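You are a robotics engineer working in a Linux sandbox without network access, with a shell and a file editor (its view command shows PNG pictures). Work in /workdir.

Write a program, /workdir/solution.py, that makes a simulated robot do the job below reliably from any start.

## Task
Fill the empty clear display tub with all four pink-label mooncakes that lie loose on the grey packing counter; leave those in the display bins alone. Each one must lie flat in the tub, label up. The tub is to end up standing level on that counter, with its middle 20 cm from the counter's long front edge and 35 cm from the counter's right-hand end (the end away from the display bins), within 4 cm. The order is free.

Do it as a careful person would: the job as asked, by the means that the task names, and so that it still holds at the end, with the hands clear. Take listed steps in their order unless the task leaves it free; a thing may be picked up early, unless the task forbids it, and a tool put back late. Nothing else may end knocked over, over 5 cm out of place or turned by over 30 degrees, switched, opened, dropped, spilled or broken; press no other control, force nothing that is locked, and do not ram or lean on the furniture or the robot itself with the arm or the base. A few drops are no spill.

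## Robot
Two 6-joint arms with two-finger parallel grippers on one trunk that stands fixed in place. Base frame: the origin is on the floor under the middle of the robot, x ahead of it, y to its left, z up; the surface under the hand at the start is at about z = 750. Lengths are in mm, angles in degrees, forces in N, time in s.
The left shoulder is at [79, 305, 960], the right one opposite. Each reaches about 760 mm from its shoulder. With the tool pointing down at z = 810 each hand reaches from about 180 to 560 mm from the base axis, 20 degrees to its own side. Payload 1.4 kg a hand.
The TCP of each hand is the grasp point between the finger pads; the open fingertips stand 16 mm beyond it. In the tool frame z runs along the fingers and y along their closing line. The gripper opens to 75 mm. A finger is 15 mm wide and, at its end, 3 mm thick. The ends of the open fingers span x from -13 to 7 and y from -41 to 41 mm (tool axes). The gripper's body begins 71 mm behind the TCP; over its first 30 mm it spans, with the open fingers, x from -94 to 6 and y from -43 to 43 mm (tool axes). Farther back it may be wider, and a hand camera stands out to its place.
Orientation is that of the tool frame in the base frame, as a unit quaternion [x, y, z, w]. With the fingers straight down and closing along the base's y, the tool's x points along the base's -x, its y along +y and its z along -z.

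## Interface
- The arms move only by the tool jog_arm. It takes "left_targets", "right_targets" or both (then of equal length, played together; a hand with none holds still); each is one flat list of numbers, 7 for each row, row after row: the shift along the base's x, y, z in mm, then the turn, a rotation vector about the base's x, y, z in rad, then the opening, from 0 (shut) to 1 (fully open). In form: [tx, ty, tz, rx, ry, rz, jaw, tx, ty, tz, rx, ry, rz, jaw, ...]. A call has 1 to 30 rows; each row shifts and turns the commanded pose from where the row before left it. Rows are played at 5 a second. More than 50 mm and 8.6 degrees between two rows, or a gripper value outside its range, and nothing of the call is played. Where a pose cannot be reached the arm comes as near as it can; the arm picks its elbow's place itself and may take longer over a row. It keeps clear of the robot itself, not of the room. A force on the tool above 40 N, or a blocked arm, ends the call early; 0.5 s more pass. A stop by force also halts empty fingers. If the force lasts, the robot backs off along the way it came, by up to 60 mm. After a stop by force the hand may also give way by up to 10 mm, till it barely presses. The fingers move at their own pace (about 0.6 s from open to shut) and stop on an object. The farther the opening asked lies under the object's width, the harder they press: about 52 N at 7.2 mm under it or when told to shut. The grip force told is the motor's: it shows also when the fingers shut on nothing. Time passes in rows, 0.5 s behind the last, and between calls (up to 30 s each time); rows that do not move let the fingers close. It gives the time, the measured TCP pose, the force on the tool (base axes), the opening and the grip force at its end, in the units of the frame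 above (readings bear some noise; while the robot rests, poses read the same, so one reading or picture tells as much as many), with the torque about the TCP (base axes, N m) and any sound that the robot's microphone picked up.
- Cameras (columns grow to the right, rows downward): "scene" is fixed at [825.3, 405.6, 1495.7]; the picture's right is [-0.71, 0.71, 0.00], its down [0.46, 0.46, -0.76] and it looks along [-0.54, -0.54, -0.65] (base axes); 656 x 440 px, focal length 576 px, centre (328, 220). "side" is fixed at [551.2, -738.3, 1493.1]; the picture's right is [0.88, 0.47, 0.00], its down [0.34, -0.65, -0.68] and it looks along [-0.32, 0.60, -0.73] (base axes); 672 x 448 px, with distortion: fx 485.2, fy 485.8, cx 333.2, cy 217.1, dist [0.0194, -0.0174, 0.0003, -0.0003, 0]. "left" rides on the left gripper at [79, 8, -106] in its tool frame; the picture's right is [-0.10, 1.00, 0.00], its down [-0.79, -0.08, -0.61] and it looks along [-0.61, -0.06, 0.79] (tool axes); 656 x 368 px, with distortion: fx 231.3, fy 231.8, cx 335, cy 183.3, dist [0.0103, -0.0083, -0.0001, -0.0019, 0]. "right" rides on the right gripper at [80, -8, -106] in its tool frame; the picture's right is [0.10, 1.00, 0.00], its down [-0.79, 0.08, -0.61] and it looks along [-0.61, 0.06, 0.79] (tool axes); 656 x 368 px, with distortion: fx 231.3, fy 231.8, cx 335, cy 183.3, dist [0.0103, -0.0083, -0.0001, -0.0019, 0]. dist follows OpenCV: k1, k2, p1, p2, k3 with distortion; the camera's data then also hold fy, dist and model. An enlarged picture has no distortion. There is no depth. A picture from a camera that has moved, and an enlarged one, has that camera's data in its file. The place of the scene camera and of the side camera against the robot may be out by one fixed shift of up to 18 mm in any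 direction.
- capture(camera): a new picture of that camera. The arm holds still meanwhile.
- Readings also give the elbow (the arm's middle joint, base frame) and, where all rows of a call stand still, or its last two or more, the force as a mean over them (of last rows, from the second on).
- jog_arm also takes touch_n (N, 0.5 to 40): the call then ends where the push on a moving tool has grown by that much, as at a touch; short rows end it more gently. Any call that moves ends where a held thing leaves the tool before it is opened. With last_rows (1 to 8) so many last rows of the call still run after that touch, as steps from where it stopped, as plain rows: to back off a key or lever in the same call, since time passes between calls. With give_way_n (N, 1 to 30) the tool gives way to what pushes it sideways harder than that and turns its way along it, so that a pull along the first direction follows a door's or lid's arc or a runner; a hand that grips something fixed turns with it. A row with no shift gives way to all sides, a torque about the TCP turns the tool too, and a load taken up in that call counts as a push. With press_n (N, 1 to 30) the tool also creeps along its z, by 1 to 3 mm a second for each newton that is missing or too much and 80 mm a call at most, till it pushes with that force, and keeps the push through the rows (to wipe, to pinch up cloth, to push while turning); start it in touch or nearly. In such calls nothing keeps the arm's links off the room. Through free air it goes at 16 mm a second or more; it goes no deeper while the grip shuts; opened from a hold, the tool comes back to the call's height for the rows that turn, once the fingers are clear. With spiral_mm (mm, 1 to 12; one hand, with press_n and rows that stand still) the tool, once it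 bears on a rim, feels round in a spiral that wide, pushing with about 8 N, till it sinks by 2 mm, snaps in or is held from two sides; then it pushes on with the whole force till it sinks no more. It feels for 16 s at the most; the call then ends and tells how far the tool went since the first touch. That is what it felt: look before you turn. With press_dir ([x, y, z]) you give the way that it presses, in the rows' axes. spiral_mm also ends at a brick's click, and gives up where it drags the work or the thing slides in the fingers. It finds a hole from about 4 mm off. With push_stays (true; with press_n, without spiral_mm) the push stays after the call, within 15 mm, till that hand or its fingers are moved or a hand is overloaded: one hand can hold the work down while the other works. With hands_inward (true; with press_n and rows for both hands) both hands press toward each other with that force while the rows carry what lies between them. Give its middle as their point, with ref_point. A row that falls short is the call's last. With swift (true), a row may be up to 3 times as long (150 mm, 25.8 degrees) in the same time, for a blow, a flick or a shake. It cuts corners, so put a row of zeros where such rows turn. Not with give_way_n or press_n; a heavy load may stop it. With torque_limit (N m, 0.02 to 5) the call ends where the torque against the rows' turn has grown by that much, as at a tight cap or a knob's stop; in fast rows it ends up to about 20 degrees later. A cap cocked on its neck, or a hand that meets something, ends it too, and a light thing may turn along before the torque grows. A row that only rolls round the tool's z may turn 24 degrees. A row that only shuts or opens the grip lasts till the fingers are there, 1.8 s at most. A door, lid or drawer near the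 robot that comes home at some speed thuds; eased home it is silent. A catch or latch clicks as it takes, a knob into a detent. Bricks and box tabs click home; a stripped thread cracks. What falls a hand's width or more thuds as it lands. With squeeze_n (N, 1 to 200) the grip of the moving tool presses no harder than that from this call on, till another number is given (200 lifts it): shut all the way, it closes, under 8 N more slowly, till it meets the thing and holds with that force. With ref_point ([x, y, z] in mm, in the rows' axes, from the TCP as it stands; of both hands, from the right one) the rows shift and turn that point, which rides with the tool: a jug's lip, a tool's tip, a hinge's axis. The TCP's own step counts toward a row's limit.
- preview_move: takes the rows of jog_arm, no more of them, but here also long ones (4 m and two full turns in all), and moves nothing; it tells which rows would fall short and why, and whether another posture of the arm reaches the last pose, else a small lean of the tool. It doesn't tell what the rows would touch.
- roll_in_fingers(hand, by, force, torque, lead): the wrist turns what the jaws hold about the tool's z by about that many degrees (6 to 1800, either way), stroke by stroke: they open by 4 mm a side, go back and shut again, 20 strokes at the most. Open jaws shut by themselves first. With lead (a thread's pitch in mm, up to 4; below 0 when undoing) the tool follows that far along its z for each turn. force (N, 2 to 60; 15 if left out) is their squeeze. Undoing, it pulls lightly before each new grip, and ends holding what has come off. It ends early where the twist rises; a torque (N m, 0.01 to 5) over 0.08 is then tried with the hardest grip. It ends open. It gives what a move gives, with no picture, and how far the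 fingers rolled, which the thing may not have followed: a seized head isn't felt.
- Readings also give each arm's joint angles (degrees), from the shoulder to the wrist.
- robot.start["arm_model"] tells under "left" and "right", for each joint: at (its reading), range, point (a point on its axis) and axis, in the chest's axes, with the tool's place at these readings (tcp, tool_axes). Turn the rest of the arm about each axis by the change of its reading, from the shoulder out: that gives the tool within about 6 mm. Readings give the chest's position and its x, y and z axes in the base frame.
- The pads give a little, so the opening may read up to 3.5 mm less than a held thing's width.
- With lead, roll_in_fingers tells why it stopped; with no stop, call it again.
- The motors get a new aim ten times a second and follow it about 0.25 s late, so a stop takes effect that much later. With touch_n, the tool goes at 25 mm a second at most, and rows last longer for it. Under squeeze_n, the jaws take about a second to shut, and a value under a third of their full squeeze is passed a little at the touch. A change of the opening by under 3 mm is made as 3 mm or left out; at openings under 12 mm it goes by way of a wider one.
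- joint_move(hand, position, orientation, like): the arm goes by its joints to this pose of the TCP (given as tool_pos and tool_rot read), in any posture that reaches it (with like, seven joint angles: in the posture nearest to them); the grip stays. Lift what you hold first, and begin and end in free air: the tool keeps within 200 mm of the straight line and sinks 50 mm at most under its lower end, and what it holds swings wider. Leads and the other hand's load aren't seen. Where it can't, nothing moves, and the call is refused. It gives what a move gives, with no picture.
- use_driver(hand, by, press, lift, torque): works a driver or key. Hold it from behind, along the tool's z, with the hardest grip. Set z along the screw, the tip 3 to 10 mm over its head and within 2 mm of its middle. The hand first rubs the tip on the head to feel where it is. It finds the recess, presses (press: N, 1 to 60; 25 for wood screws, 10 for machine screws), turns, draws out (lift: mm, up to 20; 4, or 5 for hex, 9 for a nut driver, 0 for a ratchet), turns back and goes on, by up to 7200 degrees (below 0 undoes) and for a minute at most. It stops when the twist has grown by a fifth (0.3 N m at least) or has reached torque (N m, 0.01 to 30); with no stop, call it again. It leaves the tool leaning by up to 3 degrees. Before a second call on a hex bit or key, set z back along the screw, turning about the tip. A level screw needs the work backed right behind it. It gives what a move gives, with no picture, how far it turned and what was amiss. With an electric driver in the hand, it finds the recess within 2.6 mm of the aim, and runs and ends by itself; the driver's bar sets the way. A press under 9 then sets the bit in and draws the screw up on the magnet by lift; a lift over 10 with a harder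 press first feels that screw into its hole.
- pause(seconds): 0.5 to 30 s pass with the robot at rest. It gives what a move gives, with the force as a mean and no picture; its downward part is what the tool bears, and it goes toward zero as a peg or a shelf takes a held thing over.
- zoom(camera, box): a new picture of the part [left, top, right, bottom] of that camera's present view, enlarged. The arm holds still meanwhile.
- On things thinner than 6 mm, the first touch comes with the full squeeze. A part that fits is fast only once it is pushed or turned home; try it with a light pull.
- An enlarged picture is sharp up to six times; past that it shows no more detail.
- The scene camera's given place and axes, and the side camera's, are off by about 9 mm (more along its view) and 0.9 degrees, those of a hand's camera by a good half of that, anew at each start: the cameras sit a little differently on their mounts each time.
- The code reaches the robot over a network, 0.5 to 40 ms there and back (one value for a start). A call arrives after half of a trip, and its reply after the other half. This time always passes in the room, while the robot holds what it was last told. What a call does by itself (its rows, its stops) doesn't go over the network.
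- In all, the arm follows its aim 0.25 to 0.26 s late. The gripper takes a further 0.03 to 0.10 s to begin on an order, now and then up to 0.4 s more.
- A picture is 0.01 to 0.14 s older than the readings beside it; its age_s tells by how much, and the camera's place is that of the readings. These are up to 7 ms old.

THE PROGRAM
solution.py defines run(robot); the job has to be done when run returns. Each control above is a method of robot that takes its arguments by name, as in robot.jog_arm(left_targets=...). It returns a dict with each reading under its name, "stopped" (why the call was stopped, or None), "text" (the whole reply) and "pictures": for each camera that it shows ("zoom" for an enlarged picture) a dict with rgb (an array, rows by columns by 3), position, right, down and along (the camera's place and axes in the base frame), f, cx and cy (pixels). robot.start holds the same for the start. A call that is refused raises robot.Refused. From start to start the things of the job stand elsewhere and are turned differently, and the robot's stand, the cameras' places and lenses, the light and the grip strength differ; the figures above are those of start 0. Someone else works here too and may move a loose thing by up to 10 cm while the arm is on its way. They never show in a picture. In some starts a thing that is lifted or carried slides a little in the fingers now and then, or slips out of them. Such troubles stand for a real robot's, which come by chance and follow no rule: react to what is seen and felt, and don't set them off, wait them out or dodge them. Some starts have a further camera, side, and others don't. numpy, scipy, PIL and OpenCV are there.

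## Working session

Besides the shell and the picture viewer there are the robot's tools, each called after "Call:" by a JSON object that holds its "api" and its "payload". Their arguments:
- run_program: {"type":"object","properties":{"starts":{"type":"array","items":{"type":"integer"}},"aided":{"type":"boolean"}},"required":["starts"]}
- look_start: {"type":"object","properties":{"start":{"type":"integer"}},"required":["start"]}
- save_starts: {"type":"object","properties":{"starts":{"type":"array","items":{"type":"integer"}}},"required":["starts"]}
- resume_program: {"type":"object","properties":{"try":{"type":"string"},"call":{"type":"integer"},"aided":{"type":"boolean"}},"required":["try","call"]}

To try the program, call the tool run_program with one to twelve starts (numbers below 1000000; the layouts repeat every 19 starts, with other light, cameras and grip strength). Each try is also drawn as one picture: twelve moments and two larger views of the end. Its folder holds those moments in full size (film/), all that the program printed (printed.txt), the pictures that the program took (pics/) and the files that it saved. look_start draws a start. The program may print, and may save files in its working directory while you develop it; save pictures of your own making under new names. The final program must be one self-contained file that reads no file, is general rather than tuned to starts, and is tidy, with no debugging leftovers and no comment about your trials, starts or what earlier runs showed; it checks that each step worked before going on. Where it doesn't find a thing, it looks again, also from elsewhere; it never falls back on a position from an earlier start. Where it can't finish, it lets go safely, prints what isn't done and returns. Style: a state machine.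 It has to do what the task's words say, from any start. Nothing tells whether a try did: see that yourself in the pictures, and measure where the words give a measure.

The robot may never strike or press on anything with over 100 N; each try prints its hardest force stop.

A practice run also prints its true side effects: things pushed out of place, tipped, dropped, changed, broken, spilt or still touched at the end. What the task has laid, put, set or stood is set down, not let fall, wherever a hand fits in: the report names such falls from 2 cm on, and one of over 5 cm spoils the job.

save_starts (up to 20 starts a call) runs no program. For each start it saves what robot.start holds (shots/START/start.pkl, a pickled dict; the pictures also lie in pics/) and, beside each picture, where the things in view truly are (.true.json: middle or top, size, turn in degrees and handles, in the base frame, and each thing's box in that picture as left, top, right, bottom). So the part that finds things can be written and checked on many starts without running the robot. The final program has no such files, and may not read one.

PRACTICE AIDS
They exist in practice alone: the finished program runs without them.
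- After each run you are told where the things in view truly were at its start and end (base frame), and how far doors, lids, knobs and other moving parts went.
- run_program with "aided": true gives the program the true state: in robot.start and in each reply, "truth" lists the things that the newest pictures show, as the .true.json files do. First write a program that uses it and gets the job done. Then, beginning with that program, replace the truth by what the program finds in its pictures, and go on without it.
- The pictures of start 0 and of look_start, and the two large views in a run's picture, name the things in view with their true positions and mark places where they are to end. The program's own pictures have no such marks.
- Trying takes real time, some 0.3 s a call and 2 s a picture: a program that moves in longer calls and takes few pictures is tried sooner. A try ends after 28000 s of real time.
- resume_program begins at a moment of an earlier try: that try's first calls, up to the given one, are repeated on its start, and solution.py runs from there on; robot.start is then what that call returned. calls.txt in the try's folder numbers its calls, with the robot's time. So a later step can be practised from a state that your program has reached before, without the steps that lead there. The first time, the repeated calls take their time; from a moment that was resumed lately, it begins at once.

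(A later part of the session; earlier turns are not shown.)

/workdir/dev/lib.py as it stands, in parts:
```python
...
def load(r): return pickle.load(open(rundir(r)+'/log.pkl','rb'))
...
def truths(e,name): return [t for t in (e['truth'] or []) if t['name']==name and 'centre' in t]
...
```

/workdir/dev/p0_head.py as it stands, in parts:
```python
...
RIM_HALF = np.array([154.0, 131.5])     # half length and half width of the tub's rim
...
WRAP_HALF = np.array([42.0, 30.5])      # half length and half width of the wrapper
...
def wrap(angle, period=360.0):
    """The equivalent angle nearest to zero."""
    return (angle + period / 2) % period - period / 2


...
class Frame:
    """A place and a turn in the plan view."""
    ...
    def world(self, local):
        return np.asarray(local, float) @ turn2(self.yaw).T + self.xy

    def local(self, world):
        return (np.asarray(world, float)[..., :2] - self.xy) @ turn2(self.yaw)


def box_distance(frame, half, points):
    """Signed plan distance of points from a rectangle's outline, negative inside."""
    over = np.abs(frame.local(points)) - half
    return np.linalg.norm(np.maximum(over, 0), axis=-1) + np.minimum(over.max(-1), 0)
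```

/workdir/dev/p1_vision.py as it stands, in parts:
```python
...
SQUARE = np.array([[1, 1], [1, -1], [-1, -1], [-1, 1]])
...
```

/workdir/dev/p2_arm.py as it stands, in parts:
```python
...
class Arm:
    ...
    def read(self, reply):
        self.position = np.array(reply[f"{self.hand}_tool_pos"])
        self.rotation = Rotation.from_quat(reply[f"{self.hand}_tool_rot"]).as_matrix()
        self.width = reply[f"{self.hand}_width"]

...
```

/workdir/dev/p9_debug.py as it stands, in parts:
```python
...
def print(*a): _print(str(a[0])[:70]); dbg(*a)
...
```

```bash
cd /workdir && cat dev/p4_job.py dev/p9_debug.py
```

```text
# ---------------------------------------------------------------- the job

PARKED = {"left": Pose(np.array([215.0, 480.0, 1000.0]), 0.0, 0.0),
          "right": Pose(np.array([200.0, -480.0, 1005.0]), 0.0, 0.0)}
CAKE_SQUEEZE, TUB_SQUEEZE = 4.0, 18.0
TUB_TOLERANCE = 12.0
MOST_TRIES = 7          # at one cake's place
MOST_SEARCHES = 3
MOST_SETBACKS, MOST_STEPS = 24, 400


def carried_over(thing, old, new):
    """A thing that lies to the new frame as the given one lies to the old."""
    return replace(thing, xy=new.world(old.local(thing.xy)), yaw=thing.yaw + new.yaw - old.yaw)


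def facing_like(tub, other):
    """The same tub, described with the one of its two yaws that is nearer to the other's."""
    return Frame(tub.xy, other.yaw + wrap(tub.yaw - other.yaw, 180))


def distinct(cakes):
    """The surest sighting of each cake."""
    kept = []
    for cake in sorted(cakes, key=lambda cake: (not cake.label_up, cake.doubt)):
        if all(distance(cake.xy, other.xy) > 40 for other in kept):
            kept.append(cake)
    return kept


class Job:
    """The state machine.  Each state does one step, checks it and gives the next state.

    For each cake:  survey -> choose -> inspect -> reach -> grip -> carry -> aim -> set_down.
    Then the tub:   survey -> choose -> measure -> take_tub -> slide_tub, until measure leads to finish.
    A step that fails leads through recover to a new survey.
    """

    def __init__(self, robot):
        self.robot = robot
        self.arms = {hand: Arm(robot, hand) for hand in HANDS}
        self.fixed_cameras = [name for name in robot.start["pictures"] if name not in HANDS]
        self.arm = self.arms["right"]       # the one at work
        self.map = None                     # Surroundings: the tub and all cakes not in a hand
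        self.counter = None                 # Frame at the counter's front right corner
        self.watch = None                   # a fixed camera, and the tub as it last showed there
        self.cake = None                    # the cake being fetched
        self.slot = None                    # its place in the tub; None to fetch it nearer first
        self.nearby = None                  # Surroundings of that cake
        self.pick = self.place = None       # the hand's poses for it
        self.holding = False
        self.tub_shift = None               # what remains of the tub's way
        self.tried, self.failed = [], []    # places of cakes gone for; poses that have not worked
        self.searches = self.setbacks = 0

    def run(self):
        state = self.prepare
        for _ in range(MOST_STEPS):
            try:
                state = state()
            except (Setback, self.robot.Refused) as trouble:
                print(f"{state.__name__}: {trouble}")
                self.setbacks += 1
                if self.setbacks > MOST_SETBACKS:
                    break
                state = self.recover
            if state is None:
                return
        self.give_up()

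    # ------------------------------------------------------------ helpers

    def park(self, arm):
        if np.linalg.norm(arm.position - PARKED[arm.hand].xyz) > 30:
            self.rise(arm)
            arm.move(PARKED[arm.hand])

    def entry(self, pose):
        return entry_way(self.map, pose.xyz[:2], pose.yaw, pose.tilt)

    def rise(self, arm):
        """Up out of whatever the hand is in, then to the travel height."""
        pose = arm.pose
        if pose.xyz[2] < TRAVEL_Z - 25:
            way = self.entry(pose)
            share = (TOP + GRIP_HEIGHT + way[2] + 4 - pose.xyz[2]) / way[2]
            if share > 0.2:
                arm.move(pose.moved(share * way), step=20.0)
            arm.move(over(arm.hand, arm.pose), step=30.0)

    def work_with(self, hand):
        self.arm = self.arms[hand]
        for arm in self.arms.values():
            if arm is not self.arm:
                self.park(arm)

    def on_counter(self, xy, margin=0.0):
        local = self.counter.local(xy)
        return np.all((local > margin) & (local < COUNTER_SIZE - margin), axis=-1)

    def lies_well(self, cake):
        """In the tub, label up, and too far from the others to lean on one."""
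        return (self.map.in_tub(cake.xy) and cake.label_up
                and all(distance(cake.xy, other.xy) > 62 for other in self.map.without(cake).cakes))

    def tries_at(self, cake):
        return sum(distance(cake.xy, xy) < 35 for xy in self.tried)

    def fixed_view(self, name):
        return View(self.robot.capture(camera=name)["pictures"][name])

    def move_tub_in_map(self, tub):
        cakes = [carried_over(c, self.map.tub, tub) if self.map.in_tub(c.xy) else c for c in self.map.cakes]
        self.map = replace(self.map, tub=tub, cakes=cakes)

    def tub_was_moved(self):
        """Whether the tub stands elsewhere than a fixed camera last saw it; if so, the map follows it."""
        if self.watch is None:
            return False
        name, before = self.watch
        sight = find_tub(self.fixed_view(name), before)
        if sight is None or np.sum(sight.sides > 60) < 3 or distance(sight.tub.xy, before.xy) < 15:
            return False
        self.watch = name, sight.tub
        self.move_tub_in_map(carried_over(self.map.tub, before, sight.tub))
        return True

    def see_tub(self):
        """Bring the map's tub to where the hand's camera shows it, a little way off at most."""
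        sight = find_tub(self.arm.look(), self.map.tub, 30.0)
        if sight is None:
            raise Setback("the tub does not show where it was")
        self.move_tub_in_map(sight.tub)
        return sight

    def see_cake(self, view, within, leeway):
        """The cake that shows nearest to the one being fetched, and all that show."""
        seen = find_cakes(view, TUB_FLOOR if self.map.in_tub(self.cake.xy) else TOP, leeway)
        cake = min(seen, key=lambda c: distance(c.xy, self.cake.xy), default=None)
        if cake is None or distance(cake.xy, self.cake.xy) > within:
            raise Setback("the cake does not show where it was")
        return cake, seen

    def check_hold(self):
        if self.arm.width < 30:
            raise Setback("the cake is not in the fingers")

    def put_down(self, pose):
        """Lower the held cake until it rests there, and open the fingers."""
        arm = self.arm
        arm.move(pose.moved(self.entry(pose)), within=4, step=25.0)
        self.check_hold()
        if arm.descend(pose.moved(14 * UP), 25.0) > 10:
            raise Setback("the hand is held up on its way down")
        arm.touch_down(pose.xyz[2] - 16)
        arm.grip(OPENING, CAKE_SQUEEZE)
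        self.holding = False

    # ------------------------------------------------------------ getting to know the counter

    def prepare(self):
        """Move the hands aside, and find where their cameras sit by the fingertips in view."""
        for hand, arm in self.arms.items():
            views = [View(self.robot.start["pictures"][hand], arm.position)]
            arm.move(PARKED[hand])
            shift = camera_shift(views + [arm.look()], arm.position, arm.rotation, arm.width)
            if shift is not None:
                arm.camera_shift = shift
        return self.survey

    def survey(self):
        """Map the tub, the counter and the cakes, each as it lies to the tub."""
        for arm in self.arms.values():
            self.park(arm)
        fixed = {name: sight for name in self.fixed_cameras if (sight := find_tub(self.fixed_view(name)))}
        best = max(fixed, key=lambda name: fixed[name].score, default=None)
        self.watch = (best, fixed[best].tub) if fixed else None
        rough = fixed[best].tub if fixed else self.search_tub()
        self.work_with(min(HANDS, key=lambda hand: distance(BASES[hand], rough.xy)))
        self.arm.move(look_pose(self.arm.hand, rough.xy, 390.0))
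        close = find_tub(self.arm.look(), rough, 70.0)
        if close is None:
            raise Setback("the tub does not show in the hand's camera")
        pivot = self.arm.position[:2]
        tub = Frame(pivot + turn2(rough.yaw - close.tub.yaw) @ (close.tub.xy - pivot), rough.yaw)
        sights = [s for s in (*fixed.values(), close) if distance(s.tub.xy, tub.xy) < 80]
        self.map = Surroundings(tub, [], self.failed)
        if self.counter is None:
            self.counter = self.search_counter(sights)
        self.add_cakes([carried_over(cake, facing_like(sight.tub, tub), tub)
                        for sight in sights for cake in find_cakes(sight.view, TOP + 1, 3.0)])
        return self.choose if self.all_found() or self.searches >= MOST_SEARCHES else self.search_cakes

    def all_found(self):
        return sum(cake.label_up for cake in self.map.cakes) == CAKE_COUNT

    def add_cakes(self, sightings):
        sightings = [c for c in sightings if self.on_counter(c.xy, -20) and (c.label_up or self.tries_at(c) < 3)]
        self.map.cakes = distinct(self.map.cakes + sightings)[:CAKE_COUNT]

    def sweep(self):
        """Views of the counter from the hands, one place after the other."""
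        for hand, places in (("right", [(420, -520), (420, -250), (560, -80)]),
                             ("left", [(400, 60), (620, 180), (420, 330), (380, 560)])):
            self.work_with(hand)
            for xy in places:
                self.arm.move(look_pose(hand, np.array(xy, float), 380.0))
                yield self.arm.look()

    def search_tub(self):
        for view in self.sweep():
            sight = find_tub(view)
            if sight is not None and np.sum(sight.sides > 80) >= 3:
                return sight.tub
        raise Setback("the tub shows nowhere")

    def search_cakes(self):
        for view in self.sweep():
            self.add_cakes(find_cakes(view, TOP + 1))
            if self.all_found():
                return self.choose
        self.searches += 1
        return self.choose

    def search_counter(self, sights):
        """The corner from the right hand's camera, the run of the front edge from a fixed one."""
        self.work_with("right")
        for shift in ((0, 0, 0), (-20, -130, 0), (50, 100, 0), (0, -230, -20)):
            self.arm.move(PARKED["right"].moved(shift))
            found = find_counter(self.arm.look(), self.arm.position[:2] + (230, 100))
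            if found is not None and found[1]:
                break
        else:
            raise Setback("the counter's corner does not show")
        corner = found[0]
        for sight in sights:
            found = None if sight.view.on_hand else find_counter(sight.view, sight.tub.xy)
            if found is not None:
                edge = carried_over(found[0], facing_like(sight.tub, self.map.tub), self.map.tub)
                across, along = edge.local(corner.xy)
                if abs(across) < 60:
                    return Frame(edge.world([0.0, along]), edge.yaw)
        return corner

    # ------------------------------------------------------------ the cakes

    def choose(self):
        """The next cake, hand and slot; with none left that can be fetched, on to the tub."""
        loose = [c for c in self.map.cakes if not self.lies_well(c) and self.tries_at(c) < MOST_TRIES]
        move = choose_move(loose, self.map) if loose else None
        if move is None:
            return self.measure
        self.cake, hand, self.slot = move
        self.tried.append(self.cake.xy)
        self.work_with(hand)
        return self.inspect

    def plan_pick(self):
        hand = self.arm.hand
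        options = pick_options(hand, self.cake, self.nearby)
        cost, self.pick = options.costs.min(), options.pose(int(options.costs.min(1).argmin()))
        if cost >= BARRED:
            raise Setback("the cake lies out of this hand's reach")
        if self.slot is not None:
            direct, pick = transfer(options, place_options(hand, self.slot, self.map))
            if direct < cost + RELAY_COST:
                self.pick = pick

    def inspect(self):
        """Look at the cake and at what stands round it, and choose the grip."""
        self.arm.move(look_pose(self.arm.hand, self.cake.xy))
        view = self.arm.look()
        cake, seen = self.see_cake(view, 60, 2.0)
        self.map = self.map.without(self.cake)
        clutter = find_clutter(view, self.map.tub, seen + self.map.cakes)
        unseen = [c for c in self.map.cakes if all(distance(c.xy, s.xy) > 55 for s in seen)]
        self.cake = cake
        self.nearby = replace(self.map, cakes=seen + unseen, clutter=clutter[self.on_counter(clutter, 55)])
        self.plan_pick()
        return self.reach

    def reach(self):
        """Steer the open fingers to just short of the cake by the hand's camera."""
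        arm = self.arm
        arm.move(over(arm.hand, self.pick.moved(self.entry(self.pick))), within=10)
        cake, _ = self.see_cake(arm.look(), 45, 4.0)
        drift = cake.xy - self.cake.xy
        others = [replace(c, xy=c.xy + drift) for c in self.nearby.without(self.cake).cakes]
        self.cake, self.nearby = cake, replace(self.nearby, cakes=others, clutter=self.nearby.clutter + drift)
        self.plan_pick()
        way = self.entry(self.pick)
        arm.move(over(arm.hand, self.pick.moved(way)), within=15)
        for _ in range(4):
            arm.move(self.pick.moved(way * (1 + 22 / way[2])), within=8, step=25.0)
            arm.descend(self.pick.moved(way), 22.0)
            ahead, aside, _ = self.follow(way)
            if abs(ahead) < 12 and abs(aside) < 10:
                return self.grip
        raise Setback("the hand does not settle over the cake")

    def follow(self, way):
        """See the cake from close by; gives how far ahead, aside and up the place is that lies that way from the grip."""
        cake = follow_cake(self.arm.look(), self.cake)
        if cake is None:
            raise Setback("the cake does not show before the fingers")
        self.cake = cake
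        self.pick = grip_pose(self.arm.hand, cake, self.pick.yaw, self.pick.tilt)
        return (self.pick.xyz + way - self.arm.position) @ turn3(self.pick.yaw * UP)

    def grip(self):
        """Pass the fingers down beside the cake, see that it lies between them, and close them."""
        arm, way = self.arm, self.entry(self.pick)
        self.failed.append(self.pick)
        arm.move(self.pick.moved(way * 26 / way[2]), within=3.5, step=14.0)
        arm.descend(self.pick.moved(way * 2 / way[2]), 12.0)
        for _ in range(3):
            ahead, aside, up = self.follow(np.zeros(3))
            if abs(aside) > 9 or up < -14:
                raise Setback("the fingers have not passed beside the cake")
            if abs(ahead) < 5 and -2.5 < up < 4:
                break
            arm.glide(self.pick, 14.0)
        self.holding = True
        arm.grip(0.0, CAKE_SQUEEZE)
        self.check_hold()
        self.failed.pop()
        return self.carry

    def plan_place(self):
        """The pose for the slot that was meant; failing that another slot, or a free place."""
        def ways(spots):
            for xy, extra in spots:
                options = place_options(self.arm.hand, xy, self.map)
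                costs = options.costs.min(1) + tipping_cost(TILTS - self.pick.tilt) + extra
                yield costs.min(), xy, options.pose(int(costs.argmin()))

        slots = [(xy, cost + (10 if self.slot is not None and distance(xy, self.slot) > 60 else 0))
                 for xy, cost in tub_slots(self.map)]
        best = min(ways(slots), key=lambda way: way[0])
        if best[0] > 1.5 * RELAY_COST:
            spots = relay_spots(replace(self.map, clutter=self.nearby.clutter), self.counter)
            spots = [(xy, 1.5 * RELAY_COST + rank / 2) for rank, xy in enumerate(spots[:25])]
            best = min([best, *ways(spots)], key=lambda way: way[0])
        if best[0] >= BARRED:
            raise Setback("there is no place for the cake")
        _, self.slot, self.place = best

    def carry(self):
        self.rise(self.arm)
        self.check_hold()
        self.plan_place()
        self.arm.move(over(self.arm.hand, self.place), step=35.0)
        self.check_hold()
        return self.aim if self.map.in_tub(self.slot) else self.set_down

    def aim(self):
        """Bring the cake to just above its slot, as the hand's camera shows the tub."""
        if self.tub_was_moved():
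            return self.carry
        old = self.map.tub
        self.see_tub()
        slot = self.map.tub.world(old.local(self.slot))
        self.place, self.slot = self.place.moved(at_height(slot - self.slot, 0.0)), slot
        self.arm.move(self.place.moved(self.entry(self.place)), within=4, step=25.0)
        return self.carry if self.tub_was_moved() else self.set_down

    def set_down(self):
        self.failed.append(self.place)
        self.put_down(self.place)
        self.failed.pop()
        return self.survey

    # ------------------------------------------------------------ the tub

    def way_to_goal(self):
        return self.counter.world([GOAL_FROM_FRONT, GOAL_FROM_END]) - self.map.tub.xy

    def measure(self):
        """See how far the tub stands from its place, with it and the corner in one picture."""
        self.tub_shift = self.way_to_goal()
        if np.linalg.norm(self.tub_shift) > 70:
            return self.take_tub
        self.work_with("right")
        for spot in ((15, 260), (0, 200), (35, 310)):
            self.arm.move(Pose(at_height(self.counter.world(spot), PARKED["right"].xyz[2]), self.counter.yaw, 0.0))
            sight = self.see_tub()
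            found = find_counter(sight.view, sight.tub.xy)
            if found is not None and found[1] and distance(found[0].xy, self.counter.xy) < 80:
                self.counter = found[0]
                self.tub_shift = self.way_to_goal()
                return self.take_tub if np.linalg.norm(self.tub_shift) > TUB_TOLERANCE else self.finish
        self.counter = None
        raise Setback("the counter's corner does not show where it was")

    def wall_pose(self):
        """The right hand astride the middle of the tub's right-hand wall."""
        tub = self.map.tub
        middles = tub.world(np.r_[np.diag(RIM_HALF - 1), -np.diag(RIM_HALF - 1)])
        xyz = at_height(middles[middles[:, 1].argmin()], RIM_Z - 19)
        yaw = wrap(tub.yaw, 90)
        tilts = np.arange(10.0, 41.0, 5.0)
        slack = np.min([joint_slack("right", np.tile(xyz + shift, (len(tilts), 1)), orientation(yaw, tilts))
                        for shift in (60 * UP, at_height(self.tub_shift, 0.0))], axis=0)
        return Pose(xyz, yaw, tilts[np.argmax(np.minimum(slack, 20))])

    def take_tub(self):
        self.work_with("right")
        arm = self.arm
        arm.move(over("right", self.wall_pose()), within=10)
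        self.see_tub()
        pose = self.wall_pose()
        arm.grip(55.0, TUB_SQUEEZE)
        arm.move(pose.moved(55 * UP), within=4, step=25.0)
        if self.tub_was_moved():
            raise Setback("the tub has been moved")
        if arm.descend(pose, 20.0) > 10:
            raise Setback("the hand is held up on its way down")
        arm.grip(0.0, TUB_SQUEEZE)
        if arm.width > 15:
            raise Setback("the fingers have met something else than the wall")
        return self.slide_tub

    def slide_tub(self):
        arm = self.arm
        arm.move(arm.pose.moved(at_height(self.tub_shift, 0.0)), within=5, step=18.0)
        arm.grip(55.0, TUB_SQUEEZE)
        arm.move(arm.pose.moved(55 * UP), step=20.0)
        arm.grip(OPENING, TUB_SQUEEZE)
        return self.survey

    # ------------------------------------------------------------ endings

    def report(self):
        left_out = CAKE_COUNT - (sum(map(self.lies_well, self.map.cakes)) if self.map else 0)
        placed = self.tub_shift is not None and np.linalg.norm(self.tub_shift) <= TUB_TOLERANCE
        if left_out:
            print(f"Not done: {left_out} of the {CAKE_COUNT} cakes not seen lying flat, label up, in the tub.")
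        if not placed:
            print("Not done: the tub has not been seen at its place.")
        if placed and not left_out:
            print("Done: the four cakes lie in the tub, and it stands at its place.")

    def finish(self):
        for arm in self.arms.values():
            self.park(arm)
        self.report()

    def let_go(self):
        """Put a cake that is still held back where it was, open the fingers and lift the hand clear."""
        arm = self.arm
        if self.holding:
            arm.grip(0.0, CAKE_SQUEEZE)
            if arm.width > 30:
                if distance(arm.position, self.pick.xyz) > 30:
                    self.rise(arm)
                    arm.move(over(arm.hand, self.pick), step=30.0)
                self.put_down(self.pick)
        self.holding = False
        arm.grip(OPENING, CAKE_SQUEEZE)
        self.rise(arm)

    def recover(self):
        self.let_go()
        return self.survey

    def give_up(self):
        try:
            self.let_go()
            for arm in self.arms.values():
                self.park(arm)
        except (Setback, self.robot.Refused) as trouble:
            print(f"give_up: {trouble}")
        self.report()


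def run(robot):
    Job(robot).run()


# ================= practice harness
import pickle as _pk
np.set_printoptions(precision=1, suppress=True, linewidth=220)
_LOG = []
_F = open('dbg.txt', 'w') if __name__ != 'solution' or __import__('os').getcwd() != '/workdir' else None
_print = print
def dbg(*a): _print(*a, file=_F, flush=True)
def print(*a): _print(str(a[0])[:70]); dbg(*a)
class _R:
    def __init__(s, r):
        s.r = r; s.start = r.start; s.Refused = r.Refused; s.truth = {}; s.n = 0; s.last = r.start; s.state = ''
        s.note(r.start)
    def note(s, d):
        if d.get('truth'): s.truth = d['truth']
    def jog_arm(s, **k):
        d = s.r.jog_arm(**k); s.n += 1; s.last = d
        h = 'left' if 'left_targets' in k else 'right'
        if d['stopped']: dbg('   STOP', s.n, d['stopped'][:150], d[h + '_tool_pos'], d[h + '_contact_force'])
        _LOG.append(dict(kind='jog', n=s.n, state=s.state, hand=h, args={a: b for a, b in k.items()}, reply={a: b for a, b in d.items() if a != 'pictures'}))
        return d
    def capture(s, **k):
        d = s.r.capture(**k); s.n += 1; s.note(d)
        c = k['camera']; p = dict(d['pictures'][c]); p['rgb'] = cv2.imencode('.png', p['rgb'])[1]
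        _LOG.append(dict(kind='cap', n=s.n, state=s.state, camera=c, picture=p, truth=d.get('truth'), last={a: b for a, b in s.last.items() if a not in ('pictures', 'arm_model')},
                         shift=_J.arms[c].camera_shift.copy() if c in HANDS else None, tub=_J.map.tub if _J.map else None))
        _LOG[-1]['keys'] = list(d); _LOG[-1]['slot'] = _J.slot
        _LOG[-1]['tub'] = _LOG[-1]['tub'] and (_LOG[-1]['tub'].xy.copy(), _LOG[-1]['tub'].yaw)
        return d
    def __getattr__(s, a): return getattr(s.r, a)
def _true(name, xy):
    ts = [t for t in (_J.robot.truth or []) if t['name'] == name and 'centre' in t]
    return np.array(min(ts, key=lambda t: distance(t['centre'], xy))['centre']) if ts else None
def _fc(c):
    t = _true('mooncake', c.xy)
    return f"{c.xy} y{wrap(c.yaw):.0f} b{c.base:.1f} l{c.label:.2f} m{c.misfit:.1f}" + ('' if t is None else f" err{c.xy - t[:2]}")
def _wrap_state(name):
    f = getattr(Job, name)
    def g(self):
        self.robot.state = name
        nxt = f(self); a = self.arm; o = ''
        if name in ('survey', 'search_cakes'):
            t = _true('clear display tub', self.map.tub.xy)
            o = f"tub {self.map.tub.xy} {self.map.tub.yaw:.1f} true {t} counter {self.counter.xy} {self.counter.yaw:.1f}" + ''.join('\n      ' + _fc(c) for c in self.map.cakes)
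        if name == 'prepare': o = str([x.camera_shift for x in self.arms.values()])
        if name == 'choose' and nxt == self.inspect: o = f"{a.hand} {self.cake.xy} -> {self.slot}"
        if name == 'inspect':
            d = np.linalg.norm(self.nearby.clutter - self.cake.xy, axis=1)
            o = f"{_fc(self.cake)} pick {self.pick.yaw:.0f}/{self.pick.tilt:.0f} clutter {np.sum(d < 150)} nearest {d.min() if len(d) else 0:.0f}"
        if name == 'reach': o = f"{_fc(self.cake)} pick {self.pick.yaw:.0f}/{self.pick.tilt:.0f}"
        if name == 'grip': o = f"off {a.position - self.pick.xyz} z {a.position[2]} w {a.width}"
        if name in ('carry', 'aim'): o = f"slot {self.slot} {self.place.yaw:.0f}/{self.place.tilt:.0f} w {a.width} tub {self.map.tub.xy} {self.map.tub.yaw:.1f}"
        if name == 'set_down': o = f"z {a.position[2]} off {a.position - self.place.xyz}"
        if name in ('measure', 'take_tub', 'slide_tub'): o = f"shift {self.tub_shift} tub {self.map.tub.xy} {self.map.tub.yaw:.1f} true {_true('clear display tub', self.map.tub.xy)} counter {self.counter.xy} {self.counter.yaw:.1f} w {a.width}"
        dbg(f"[{self.robot.n} {self.robot.last['clock']:.0f}s] {name} {o}")
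        return nxt
    g.__name__ = name
    setattr(Job, name, g)
for _n in 'prepare survey search_cakes choose inspect reach grip carry aim set_down measure take_tub slide_tub finish recover'.split():
    _wrap_state(_n)
_follow = Job.follow
def _f2(self, way):
    r = _follow(self, way); dbg(f"      follow {r} {_fc(self.cake)} t{self.pick.tilt:.0f}"); return r
Job.follow = _f2
_twm = Job.tub_was_moved
def _t2(self):
    r = _twm(self)
    if r: dbg(f"      TUB MOVED {self.map.tub.xy} true {_true('clear display tub', self.map.tub.xy)}")
    return r
Job.tub_was_moved = _t2
def run(robot):
    global _J
    _J = Job(_R(robot))
    try: _J.run()
    finally: _pk.dump(_LOG, open('log.pkl', 'wb'))
```

```bash
cd /workdir && cat dev/v_end.py; cat dev/lib.py; cat dev/v_aim.py; ls runs/013_start2; cat runs/013_start2/dbg.txt
```

```text
exec(open('/workdir/dev/lib.py').read())
ims=[]
for r in sys.argv[1:]:
    L=[e for e in load(r) if e['kind']=='cap' and e['camera'] in HANDS and e['state'] in('survey','measure')]
    for e in L[-2:]:
        v=view_of(e); c=v.project(at_height(e['tub'][0] if e['state']=='measure' else find_tub(v).tub.xy,770)).astype(int)
        x=int(np.clip(c[0]-140,0,656-280)); y=int(np.clip(c[1]-100,0,368-200))
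        ims.append(tag(cv2.resize(v.rgb[y:y+200,x:x+280],None,fx=2.4,fy=2.4,interpolation=cv2.INTER_CUBIC),f"{r} {e['n']}"))
sheet(ims,2)
import pickle,sys,glob,re
exec(''.join(open(f'/workdir/dev/{f}.py').read() for f in('p0_head','p1_vision','p2_arm','p3_plan','p4_job')))
np.set_printoptions(precision=1,suppress=True,linewidth=200)
def rundir(r): r=str(r).split(':'); return glob.glob(f'/workdir/runs/{int(r[0]):03d}_start'+(r[1] if len(r)>1 else '*'))[0]
def load(r): return pickle.load(open(rundir(r)+'/log.pkl','rb'))
def view_of(e):
    p=dict(e['picture']); p['rgb']=cv2.imdecode(p['rgb'],1); c=e['camera']
    if c not in HANDS: return View(p)
    v=View(p,e['last'][c+'_tool_pos']); v.place+=Rotation.from_quat(e['last'][c+'_tool_rot']).as_matrix()@e['shift']; return v
def truths(e,name): return [t for t in (e['truth'] or []) if t['name']==name and 'centre' in t]
def draw_cake(im,v,k,col=(0,255,0)):
    h=cv2.convexHull(np.rint(v.project(cake_outline(k))*16).astype(np.int32)); cv2.polylines(im,[h],True,col,1,cv2.LINE_AA,4)
def draw_tub(im,v,t,col=(0,255,255)):
    for p in v.project(at_height(t.world(RIM_POINTS),RIM_Z)):
        if v.shows(p): cv2.circle(im,tuple(np.rint(p).astype(int)),1,col,-1)
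def sheet(ims,cols,path='/workdir/tmp/a.png',scale=1):
    h=max(i.shape[0] for i in ims); w=max(i.shape[1] for i in ims); rows=-(-len(ims)//cols)
    o=np.zeros((rows*h,cols*w,3),np.uint8)
    for n,i in enumerate(ims): o[n//cols*h:n//cols*h+i.shape[0],n%cols*w:n%cols*w+i.shape[1]]=i
    if scale!=1: o=cv2.resize(o,None,fx=scale,fy=scale,interpolation=cv2.INTER_AREA if scale<1 else cv2.INTER_CUBIC)
    cv2.imwrite(path,o[...,::-1])
def tag(im,s): cv2.putText(im,s,(3,14),0,0.5,(0,0,255),1,cv2.LINE_AA); return im
exec(open('/workdir/dev/lib.py').read())
ims=[]
for r in sys.argv[1:]:
  for e in load(r):
    if e['kind']=='cap' and e['state']=='aim' and len(ims)<12:
        v=view_of(e); T=truths(e,'clear display tub'); s=find_tub(v,Frame(*e['tub']))
        im=v.rgb.copy(); draw_tub(im,s.view,s.tub)
        print(r,e['n'],e['camera'],np.array(e['last'][e['camera']+'_tool_pos']),'exp',e['tub'][0],'got',s.tub.xy,'%.1f'%s.tub.yaw,'tilt',s.tilt,'dz %.1f'%(s.view.pivot[2]-v.pivot[2]),s.sides,'%.0f'%s.score,T and T[0]['centre'])
        ims.append(tag(im,f"{e['n']}"))
sheet(ims[:6],3,scale=0.7)
calls.txt
dbg.txt
film
film.png
log.pkl
pics
printed.txt
solution.py
[4 5s] prepare [array([4.9, 2. , 0.5]), array([1.3, 2.9, 8.3])]
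[10 12s] survey tub [372.8 -92.2] 92.1 true [371. -94. 787.] counter [ 235.2 -598.6] -0.1
      [ 409.9 -418.9] y-177 b750.7 l1.06 m0.5 err[ 2.9 -1.9]
      [365.7 270.4] y-105 b750.9 l1.00 m0.3 err[2.7 5.4]
      [741.1 141.6] y-46 b750.8 l1.08 m0.4 err[5.1 4.6]
      [477.6 196.4] y14 b750.8 l1.13 m0.4 err[2.6 4.4]
[10 12s] choose right [ 409.9 -418.9] -> [ 327.2 -155.9]
[12 16s] inspect [ 408.6 -412.9] y-175 b750.2 l1.16 m0.3 err[1.6 4.1] pick 5/0 clutter 0 nearest 219
      follow [-1.2 -1.9  0.1] [ 406.3 -417.7] y-175 b752.5 l1.10 m0.2 err[-0.7 -0.7] t0
[18 21s] reach [ 406.3 -417.7] y-175 b752.5 l1.10 m0.2 err[-0.7 -0.7] pick 5/0
      follow [-0.4 -0.2 -2.1] [ 405.7 -417.4] y-175 b752.2 l1.10 m0.4 err[-1.3 -0.4] t0
[23 27s] grip off [-0.5  0.4  0.3] z 771.5 w 55.1
[26 33s] carry slot [ 327.2 -155.9] 42/0 w 55.1 tub [372.8 -92.2] 92.1
[30 35s] aim slot [ 325.9 -154.7] 42/0 w 55.1 tub [369.3 -89.4] 94.1
[44 50s] set_down z 770.8 off [-0.4 -0.8 -2.2]
[51 60s] survey tub [372.9 -91.6] 92.1 true [371. -94. 787.] counter [ 235.2 -598.6] -0.1
      [ 329.9 -154.5] y-140 b752.0 l1.22 m0.4 err[2.9 1.5]
      [365.8 270.8] y-105 b750.9 l1.00 m0.3 err[2.8 5.8]
      [741.5 142.1] y-46 b750.8 l1.08 m0.4 err[5.5 5.1]
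      [477.9 196.8] y12 b750.8 l1.17 m0.5 err[2.9 4.8]
[52 64s] choose left [477.9 196.8] -> [418.5 -27.9]
[54 67s] inspect [468.5 193.6] y16 b749.3 l1.02 m0.6 err[-6.5  1.6] pick 16/20 clutter 0 nearest 224
      follow [ 4.7  1.3 -0.1] [476.5 193.1] y18 b746.6 l1.02 m0.8 err[1.5 1.1] t20
[60 73s] reach [476.5 193.1] y18 b746.6 l1.02 m0.8 err[1.5 1.1] pick 18/20
      follow [ 1.2 -0.6 -2. ] [477.6 192.2] y18 b747.6 l1.02 m0.6 err[2.6 0.2] t20
[65 79s] grip off [1.4 0.1 3.1] z 769.7 w 55.1
[68 85s] carry slot [418.5 -27.9] 6/20 w 55.1 tub [372.9 -91.6] 92.1
[72 87s] aim slot [418.8 -30.1] 6/20 w 55.1 tub [375.  -95.1] 93.8
[83 99s] set_down z 774.6 off [0.4 0.4 1.6]
[90 110s] survey tub [372.9 -91.5] 92.1 true [371. -94. 787.] counter [ 235.2 -598.6] -0.1
      [ 329.9 -154. ] y-138 b751.9 l1.25 m0.3 err[2.9 2. ]
      [365.9 271. ] y-105 b750.9 l0.99 m0.3 err[2.9 6. ]
      [415.4 -27.9] y8 b750.9 l1.33 m0.4 err[0.4 3.1]
      [741.5 142.2] y-46 b750.9 l1.08 m0.5 err[5.5 5.2]
[91 114s] choose left [365.9 271. ] -> [322.7 -31.3]
[93 116s] inspect [356.7 266.6] y-101 b749.7 l1.06 m0.3 err[-6.3  1.6] pick 79/5 clutter 0 nearest 224
      follow [ 1.9 -1.5 -1.3] [363.2 265.5] y-102 b750.1 l1.13 m0.3 err[0.2 0.5] t5
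[99 126s] reach [363.2 265.5] y-102 b750.1 l1.13 m0.3 err[0.2 0.5] pick 78/5
      follow [ 0.6 -0.3 -2.5] [363.5 265.2] y-102 b749.9 l1.13 m0.3 err[0.5 0.2] t5
      follow [-0.  -0.1 -0.2] [363.8 265.2] y-102 b749.8 l1.13 m0.3 err[0.8 0.2] t5
[106 132s] grip off [-2.3  0.2 -1.8] z 767.0 w 55.1
[110 143s] carry slot [322.7 -31.3] -30/5 w 55.1 tub [372.9 -91.5] 92.1
[114 145s] aim slot [322.3 -32.4] -30/5 w 55.1 tub [374.4 -91. ] 93.9
[127 158s] set_down z 772.7 off [-0.6  0.9 -0.3]
[134 169s] survey tub [372.2 -92.6] 92.2 true [370. -94. 787.] counter [ 235.2 -598.6] -0.1
      [ 329.6 -154.8] y-138 b751.9 l1.24 m0.4 err[2.6 1.2]
      [325.1 -30.7] y145 b751.3 l1.20 m0.4 err[3.1 4.3]
      [414.2 -28.9] y8 b750.9 l1.36 m0.3 err[-0.8  3.1]
      [741.3 141.5] y-46 b750.8 l1.08 m0.4 err[5.3 4.5]
[135 174s] choose left [741.3 141.5] -> [ 422.6 -152.7]
[137 178s] inspect [728.3 137.9] y-40 b749.0 l0.90 m0.9 err[-7.7  0.9] pick -34/55 clutter 377 nearest 81
      follow [3.3 2.6 1.3] [739.7 131.9] y-39 b746.8 l0.94 m0.8 err[ 3.7 -5.1] t55
[143 184s] reach [739.7 131.9] y-39 b746.8 l0.94 m0.8 err[ 3.7 -5.1] pick -33/55
      follow [ 0.5 -1.  -1. ] [738.8 131.8] y-39 b747.9 l0.94 m0.6 err[ 2.8 -5.2] t55
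[148 190s] grip off [1.5 1.1 0.7] z 770.6 w 55.4
[151 198s] carry slot [ 422.6 -152.7] -36/40 w 55.1 tub [372.2 -92.6] 92.2
[155 200s] aim slot [ 419.1 -162. ] -36/40 w 55.1 tub [ 364.6 -105.5] 96.2
[165 211s] set_down z 779.4 off [ 1.7 -0.6  6.4]
[172 223s] survey tub [372.5 -91.7] 92.3 true [370. -94. 787.] counter [ 235.2 -598.6] -0.1
      [ 330.  -154.1] y-137 b751.9 l1.24 m0.4 err[3.  1.9]
      [325. -30.] y144 b751.5 l1.18 m0.3 err[3. 5.]
      [ 422.4 -156.5] y-42 b751.5 l1.02 m0.5 err[6.4 2.5]
      [414.5 -27.8] y7 b751.0 l1.37 m0.3 err[-0.5  4.2]
[172 223s] choose 
[172 223s] measure shift [  63.3 -157.2] tub [372.5 -91.7] 92.3 true [370. -94. 787.] counter [ 235.2 -598.6] -0.1 w 75.1
[181 239s] take_tub shift [  63.3 -157.2] tub [366.9 -93.8] 94.0 true [370. -94. 787.] counter [ 235.2 -598.6] -0.1 w 4.1
[186 250s] slide_tub shift [  63.3 -157.2] tub [366.9 -93.8] 94.0 true [370. -94. 787.] counter [ 235.2 -598.6] -0.1 w 74.8
[192 257s] survey tub [ 437.1 -249.5] 91.8 true [ 434. -250.  787.] counter [ 235.2 -598.6] -0.1
      [ 394.2 -311.2] y-139 b751.6 l1.26 m0.4 err[ 4.2 -1.2]
      [ 391.3 -187.9] y142 b750.4 l1.17 m0.5 err[5.3 1.1]
      [ 480.1 -185.6] y6 b751.0 l1.33 m0.3 err[1.1 0.4]
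      [ 486.6 -314.7] y-45 b751.0 l1.07 m0.5 err[ 8.6 -0.7]
[192 257s] choose 
[194 258s] measure shift [-1.6 -0.6] tub [ 434.1 -244.1] 93.7 true [ 434. -250.  787.] counter [ 243.2 -600.5] 1.8 w 74.8
Done: the four cakes lie in the tub, and it stands at its place.
[195 261s] finish 
```

```bash
cd /workdir && cat runs/013_start9/dbg.txt; cat shots/2/pics/*scene*.true.json | head -c 3000
```

```text
[4 7s] prepare [array([-1.8, -2.1, -1.5]), array([-0.2, -2.1,  5.7])]
[10 13s] survey tub [ 359.5 -158.2] 86.3 true [ 354. -154.  787.] counter [ 239.  -589.4] -0.2
      [ 327.4 -553.8] y-79 b750.9 l1.13 m0.4 err[ 3.4 -7.8]
      [709.1  59.2] y26 b750.9 l1.10 m0.4 err[ 9.1 -6.8]
      [471.  204.6] y157 b750.8 l1.03 m0.4 err[ 9.  -3.4]
      [306.6 167.2] y132 b750.8 l1.02 m0.5 err[ 7.6 -2.8]
[10 13s] choose left [471.  204.6] -> [315.6 -93.3]
[12 18s] inspect [447.2 208.3] y163 b749.4 l1.10 m0.6 err[-14.8   0.3] pick -17/10 clutter 0 nearest 206
      follow [ 9.   6.  -0.7] [459.1 210.9] y162 b745.9 l1.10 m0.5 err[-2.9  2.9] t10
[19 24s] reach [459.1 210.9] y162 b745.9 l1.10 m0.5 err[-2.9  2.9] pick -18/10
      follow [ 6.1 -0.1 -0.1] [461.6 210.8] y162 b746.5 l1.10 m0.6 err[-0.4  2.8] t10
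      follow [-2.9 -1.4 -0.4] [461.2 209.5] y162 b747.4 l1.10 m0.7 err[-0.8  1.5] t10
[26 31s] grip off [4.7 0.1 1.2] z 767.6 w 55.1
[29 38s] carry slot [315.6 -93.3] -42/10 w 55.1 tub [ 359.5 -158.2] 86.3
[33 40s] aim slot [315.2 -78.7] -42/10 w 55.1 tub [ 361.7 -141.8] 88.6
[45 53s] set_down z 773.1 off [1.4 0.6 0.1]
[52 64s] survey tub [ 359.5 -158.7] 86.4 true [ 354. -154.  787.] counter [ 239.  -589.4] -0.2
      [314.8 -87.8] y135 b751.7 l1.19 m0.3 err[ 6.8 -1.8]
      [709.   59.4] y26 b750.9 l1.10 m0.5 err[ 9.  -6.6]
      [ 328.1 -554. ] y-78 b750.7 l1.12 m0.5 err[ 4.1 -8. ]
      [306.1 166.9] y137 b750.8 l0.95 m0.4 err[ 7.1 -3.1]
[52 64s] choose right [306.1 166.9] -> [411.3 -99.9]
[54 68s] inspect [302.8 164.2] y136 b749.8 l1.10 m0.5 err[ 3.8 -5.8] pick 130/30 clutter 0 nearest 321
      follow [1.9 2.6 1.5] [302.1 168.3] y136 b752.3 l1.00 m0.3 err[ 3.1 -1.7] t30
[60 77s] reach [302.1 168.3] y136 b752.3 l1.00 m0.3 err[ 3.1 -1.7] pick 130/30
      follow [ 2.4 -2.4  1.8] [302.1 169.9] y136 b753.4 l1.00 m0.5 err[ 3.1 -0.1] t30
[67 85s] grip off [ 1.  -1.2 -0.9] z 771.5 w 55.4
[70 94s] carry slot [411.3 -99.9] 30/30 w 55.1 tub [ 359.5 -158.7] 86.4
[74 96s] aim slot [ 407.1 -106.2] 30/30 w 55.1 tub [ 358.3 -167.6] 89.3
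[88 111s] set_down z 769.0 off [ 2.9  3.5 -4. ]
[95 121s] survey tub [ 363.9 -162. ] 85.7 true [ 359. -158.  787.] counter [ 239.  -589.4] -0.2
      [319.4 -90.8] y134 b751.7 l1.22 m0.3 err[ 6.4 -2.8]
      [ 327.3 -554.2] y-77 b750.9 l1.10 m0.4 err[ 3.3 -8.2]
      [708.6  59.2] y26 b750.9 l1.10 m0.4 err[ 8.6 -6.8]
      [ 415.8 -105.4] y33 b751.2 l1.30 m0.4 err[ 3.8 -3.4]
[95 121s] choose right [ 327.3 -554.2] -> [ 311.4 -220.3]
[97 127s] inspect [ 315.8 -537.3] y-71 b749.9 l1.05 m0.4 err[-8.2  8.7] pick -71/0 clutter 0 nearest 310
      follow [-0.3  4.3 -0.1] [ 320.9 -537.5] y-72 b750.9 l1.06 m0.4 err[-3.1  8.5] t0
[103 133s] reach [ 320.9 -537.5] y-72 b750.9 l1.06 m0.4 err[-3.1  8.5] pick -72/0
      follow [ 0.8  3.  -1.6] [ 322.9 -537. ] y-72 b750.9 l1.06 m0.5 err[-1.1  9. ] t0
[108 139s] grip off [-2.1 -0.   0.3] z 770.2 w 55.1
[111 149s] carry slot [ 311.4 -220.3] 30/0 w 55.1 tub [ 363.9 -162. ] 85.7
[115 151s] aim slot [ 309.1 -217.7] 30/0 w 55.1 tub [ 358.1 -156.5] 89.0
[127 164s] set_down z 772.1 off [ 0.1 -1.1 -0.9]
[134 173s] survey tub [ 364.  -161.9] 85.7 true [ 359. -158.  787.] counter [ 239.  -589.4] -0.2
      [ 317.3 -218.7] y29 b751.9 l1.12 m0.4 err[ 6.3 -4.7]
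      [319.6 -90.4] y134 b751.7 l1.21 m0.3 err[ 6.6 -2.4]
      [708.8  59.1] y26 b750.9 l1.10 m0.4 err[ 8.8 -6.9]
      [ 416.  -105.2] y33 b751.2 l1.31 m0.4 err[ 4.  -3.2]
[135 177s] choose left [708.8  59.1] -> [ 407.3 -227.3]
[137 182s] inspect [677.5  72.4] y25 b748.3 l0.79 m1.1 err[-22.5   6.4] pick 13/50 clutter 294 nearest 93
      follow [6.6 1.7 1.5] [708.   65.2] y25 b737.0 l0.92 m1.5 err[ 8.  -0.8] t50
[143 191s] reach [708.   65.2] y25 b737.0 l0.92 m1.5 err[ 8.  -0.8] pick -23/50
      follow [  4.6   2.1 -10.7] [713.   67.2] y25 b741.8 l0.92 m1.0 err[3.  4.2] t50
      follow [ 7.6 -0.1 -7.6] [723.7  62.3] y25 b741.0 l0.92 m0.6 err[4.7 1.3] t54
      follow [10.4  0.8 -6.8] [736.3  58.5] y25 b738.1 l0.92 m1.1 err[8.3 0.5] t55
[153 199s] grip off [-4.9  1.9  7.8] z 767.9 w 64.5
[157 208s] carry slot [ 407.3 -227.3] -42/45 w 50.2 tub [ 364.  -161.9] 85.7
[161 210s] aim slot [ 389.1 -209.9] -42/45 w 50.2 tub [ 340.8 -148.1] 90.3
[171 221s] set_down z 784.4 off [ 2.7 -2.6 10.4]
[178 234s] survey tub [ 364.2 -162.1] 85.7 true [ 359. -158.  787.] counter [ 239.  -589.4] -0.2
      [ 317.9 -218.4] y28 b751.8 l1.17 m0.3 err[ 6.9 -4.4]
      [319.8 -90.7] y134 b751.8 l1.22 m0.4 err[ 6.8 -2.7]
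      [ 416.2 -105.5] y33 b751.2 l1.30 m0.4 err[ 4.2 -3.5]
      [ 400.7 -222.6] y3 b750.3 l0.99 m0.8 err[10.7 -5.6]
[178 234s] choose 
[178 234s] measure shift [ 76.4 -78.2] tub [ 364.2 -162.1] 85.7 true [ 359. -158.  787.] counter [ 239.  -589.4] -0.2 w 75.1
[187 250s] take_tub shift [ 76.4 -78.2] tub [ 351.2 -156.6] 88.2 true [ 359. -158.  787.] counter [ 239.  -589.4] -0.2 w 4.3
[191 260s] slide_tub shift [ 76.4 -78.2] tub [ 351.2 -156.6] 88.2 true [ 359. -158.  787.] counter [ 239.  -589.4] -0.2 w 74.8
[197 267s] survey tub [ 431.4 -235.4] 87.6 true [ 428. -233.  787.] counter [ 239.  -589.4] -0.2
      [ 386.9 -293.2] y28 b752.0 l1.18 m0.3 err[ 4.9 -3.2]
      [ 384.7 -166.1] y135 b751.8 l1.23 m0.3 err[ 4.7 -1.1]
      [ 481.6 -177.7] y33 b751.1 l1.26 m0.3 err[ 2.6 -1.7]
      [ 461.5 -294.5] y8 b751.1 l1.31 m1.1 err[ 0.5 -3.5]
[197 267s] choose 
[199 269s] measure shift [  5.6 -18.3] tub [ 425.8 -226.3] 90.5 true [ 428. -233.  787.] counter [ 246.8 -603. ] 2.5 w 74.8
[208 285s] take_tub shift [  5.6 -18.3] tub [ 419.9 -230.2] 90.0 true [ 428. -233.  787.] counter [ 246.8 -603. ] 2.5 w 4.1
[212 292s] slide_tub shift [  5.6 -18.3] tub [ 419.9 -230.2] 90.0 true [ 428. -233.  787.] counter [ 246.8 -603. ] 2.5 w 75.1
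[218 299s] survey tub [ 434.6 -247.7] 88.4 true [ 431. -246.  787.] counter [ 246.8 -603. ] 2.5
      [ 390.5 -306.5] y29 b751.7 l1.18 m0.4 err[ 5.5 -2.5]
      [ 386.9 -178.8] y137 b752.0 l1.24 m0.3 err[4.9 0.2]
      [ 484.5 -189.7] y34 b751.1 l1.30 m0.4 err[ 3.5 -0.7]
      [ 465.9 -306.6] y8 b751.1 l1.33 m1.0 err[ 1.9 -1.6]
[218 299s] choose 
[220 301s] measure shift [ 2.  -6.4] tub [ 428.8 -238.8] 91.2 true [ 431. -246.  787.] counter [ 246.2 -603.6] 2.5 w 75.1
Done: the four cakes lie in the tub, and it stands at its place.
[221 304s] finish 
{"time_s": 0.0, "things": [{"name": "mooncake", "centre": [363.0, 265.0, 762.0], "size": [84.0, 61.0, 25.0], "yaw": -104.0, "tilt": 0, "foot_top_z": [750.0, 775.0], "box": [405, 176, 443, 202]}, {"name": "clear display tub", "top": [371.0, -94.0, 754.0], "size": [300.0, 254.0], "yaw": -88.0}, {"name": "mooncake", "centre": [475.0, 192.0, 762.0], "size": [84.0, 61.0, 25.0], "yaw": 15.0, "tilt": 0, "foot_top_z": [750.0, 775.0], "box": [411, 220, 456, 255]}, {"name": "mooncake", "centre": [407.0, -417.0, 762.0], "size": [84.0, 61.0, 25.0], "yaw": -177.0, "tilt": 0, "foot_top_z": [750.0, 775.0], "box": [124, 344, 172, 394]}, {"name": "mooncake", "centre": [736.0, 137.0, 762.0], "size": [84.0, 61.0, 25.0], "yaw": -45.0, "tilt": 0, "foot_top_z": [750.0, 775.0], "box": [489, 325, 525, 371]}, {"name": "clear display tub", "centre": [371.0, -94.0, 787.0], "size": [310.0, 265.0, 75.0], "yaw": -88.0, "tilt": 0, "foot_top_z": [750.0, 825.0], "box": [187, 174, 395, 362]}, {"name": "packing counter", "top": [630.0, 185.0, 750.0], "size": [1550.0, 760.0], "yaw": -90.0, "box": [15, 59, 656, 440]}, {"name": "shop scale tare button", "centre": [577.0, 515.0, 814.0], "handles": [[576.0, 515.0, 816.0]], "moves": "slides", "axis": [0.51, 0.0, -0.86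], "now": -0.0, "shut_open": [0.0, 2.0], "box": [576, 184, 586, 189]}]}
```

```bash
cd /workdir && cat > dev/s_end.py <<'EOF'
exec(open('/workdir/dev/lib.py').read())
def rect_gap(a,b):
    A=Frame(np.array(a['centre'][:2]),a['yaw']); B=Frame(np.array(b['centre'][:2]),b['yaw'])
    s=np.linspace(0,1,20)[:,None]; c=SQUARE*WRAP_HALF
    pts=np.concatenate([c[i]*(1-s)+c[(i+1)%4]*s for i in range(4)])
    return min(box_distance(A,WRAP_HALF,B.world(pts)).min(),box_distance(B,WRAP_HALF,A.world(pts)).min())
for d in sorted(glob.glob('/workdir/runs/*/log.pkl')):
    r=int(d.split('/')[-2][:3])
    if r<int(sys.argv[1]): continue
    L=pickle.load(open(d,'rb'))
    E=[e for e in L if e['kind']=='cap' and e.get('truth') and len(truths(e,'mooncake'))==4 and truths(e,'clear display tub')]
    if not E: continue
    e=E[-1]; T=truths(e,'clear display tub')[0]; F=Frame(np.array(T['centre'][:2]),T['yaw']); C=truths(e,'mooncake')
    print(d.split('/')[-2],e['n'],e['state'])
    for c in C:
        print('   ',F.local(c['centre']),'yaw %.0f'%wrap(c['yaw']-T['yaw'],180),'tilt',c['tilt'],c['foot_top_z'],'gap %.0f'%min(rect_gap(c,o) for o in C if o is not c),'wall %.0f'%(-box_distance(F,RIM_HALF,Frame(np.array(c['centre'][:2]),c['yaw']).world(SQUARE*WRAP_HALF)).max()))
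EOF
python3 dev/s_end.py 9
```

```text
009_start0 128 measureTraceback (most recent call last):
  File "/workdir/dev/s_end.py", line 16, in <module>
    print('   ',F.local(c['centre']),'yaw %.0f'%wrap(c['yaw']-T['yaw'],180),'tilt',c['tilt'],c['foot_top_z'],'gap %.0f'%min(rect_gap(c,o) for o in C if o is not c),'wall %.0f'%(-box_distance(F,RIM_HALF,Frame(np.array(c['centre'][:2]),c['yaw']).world(SQUARE*WRAP_HALF)).max()))
                                                     ~^^^^^^^
KeyError: 'yaw'
```

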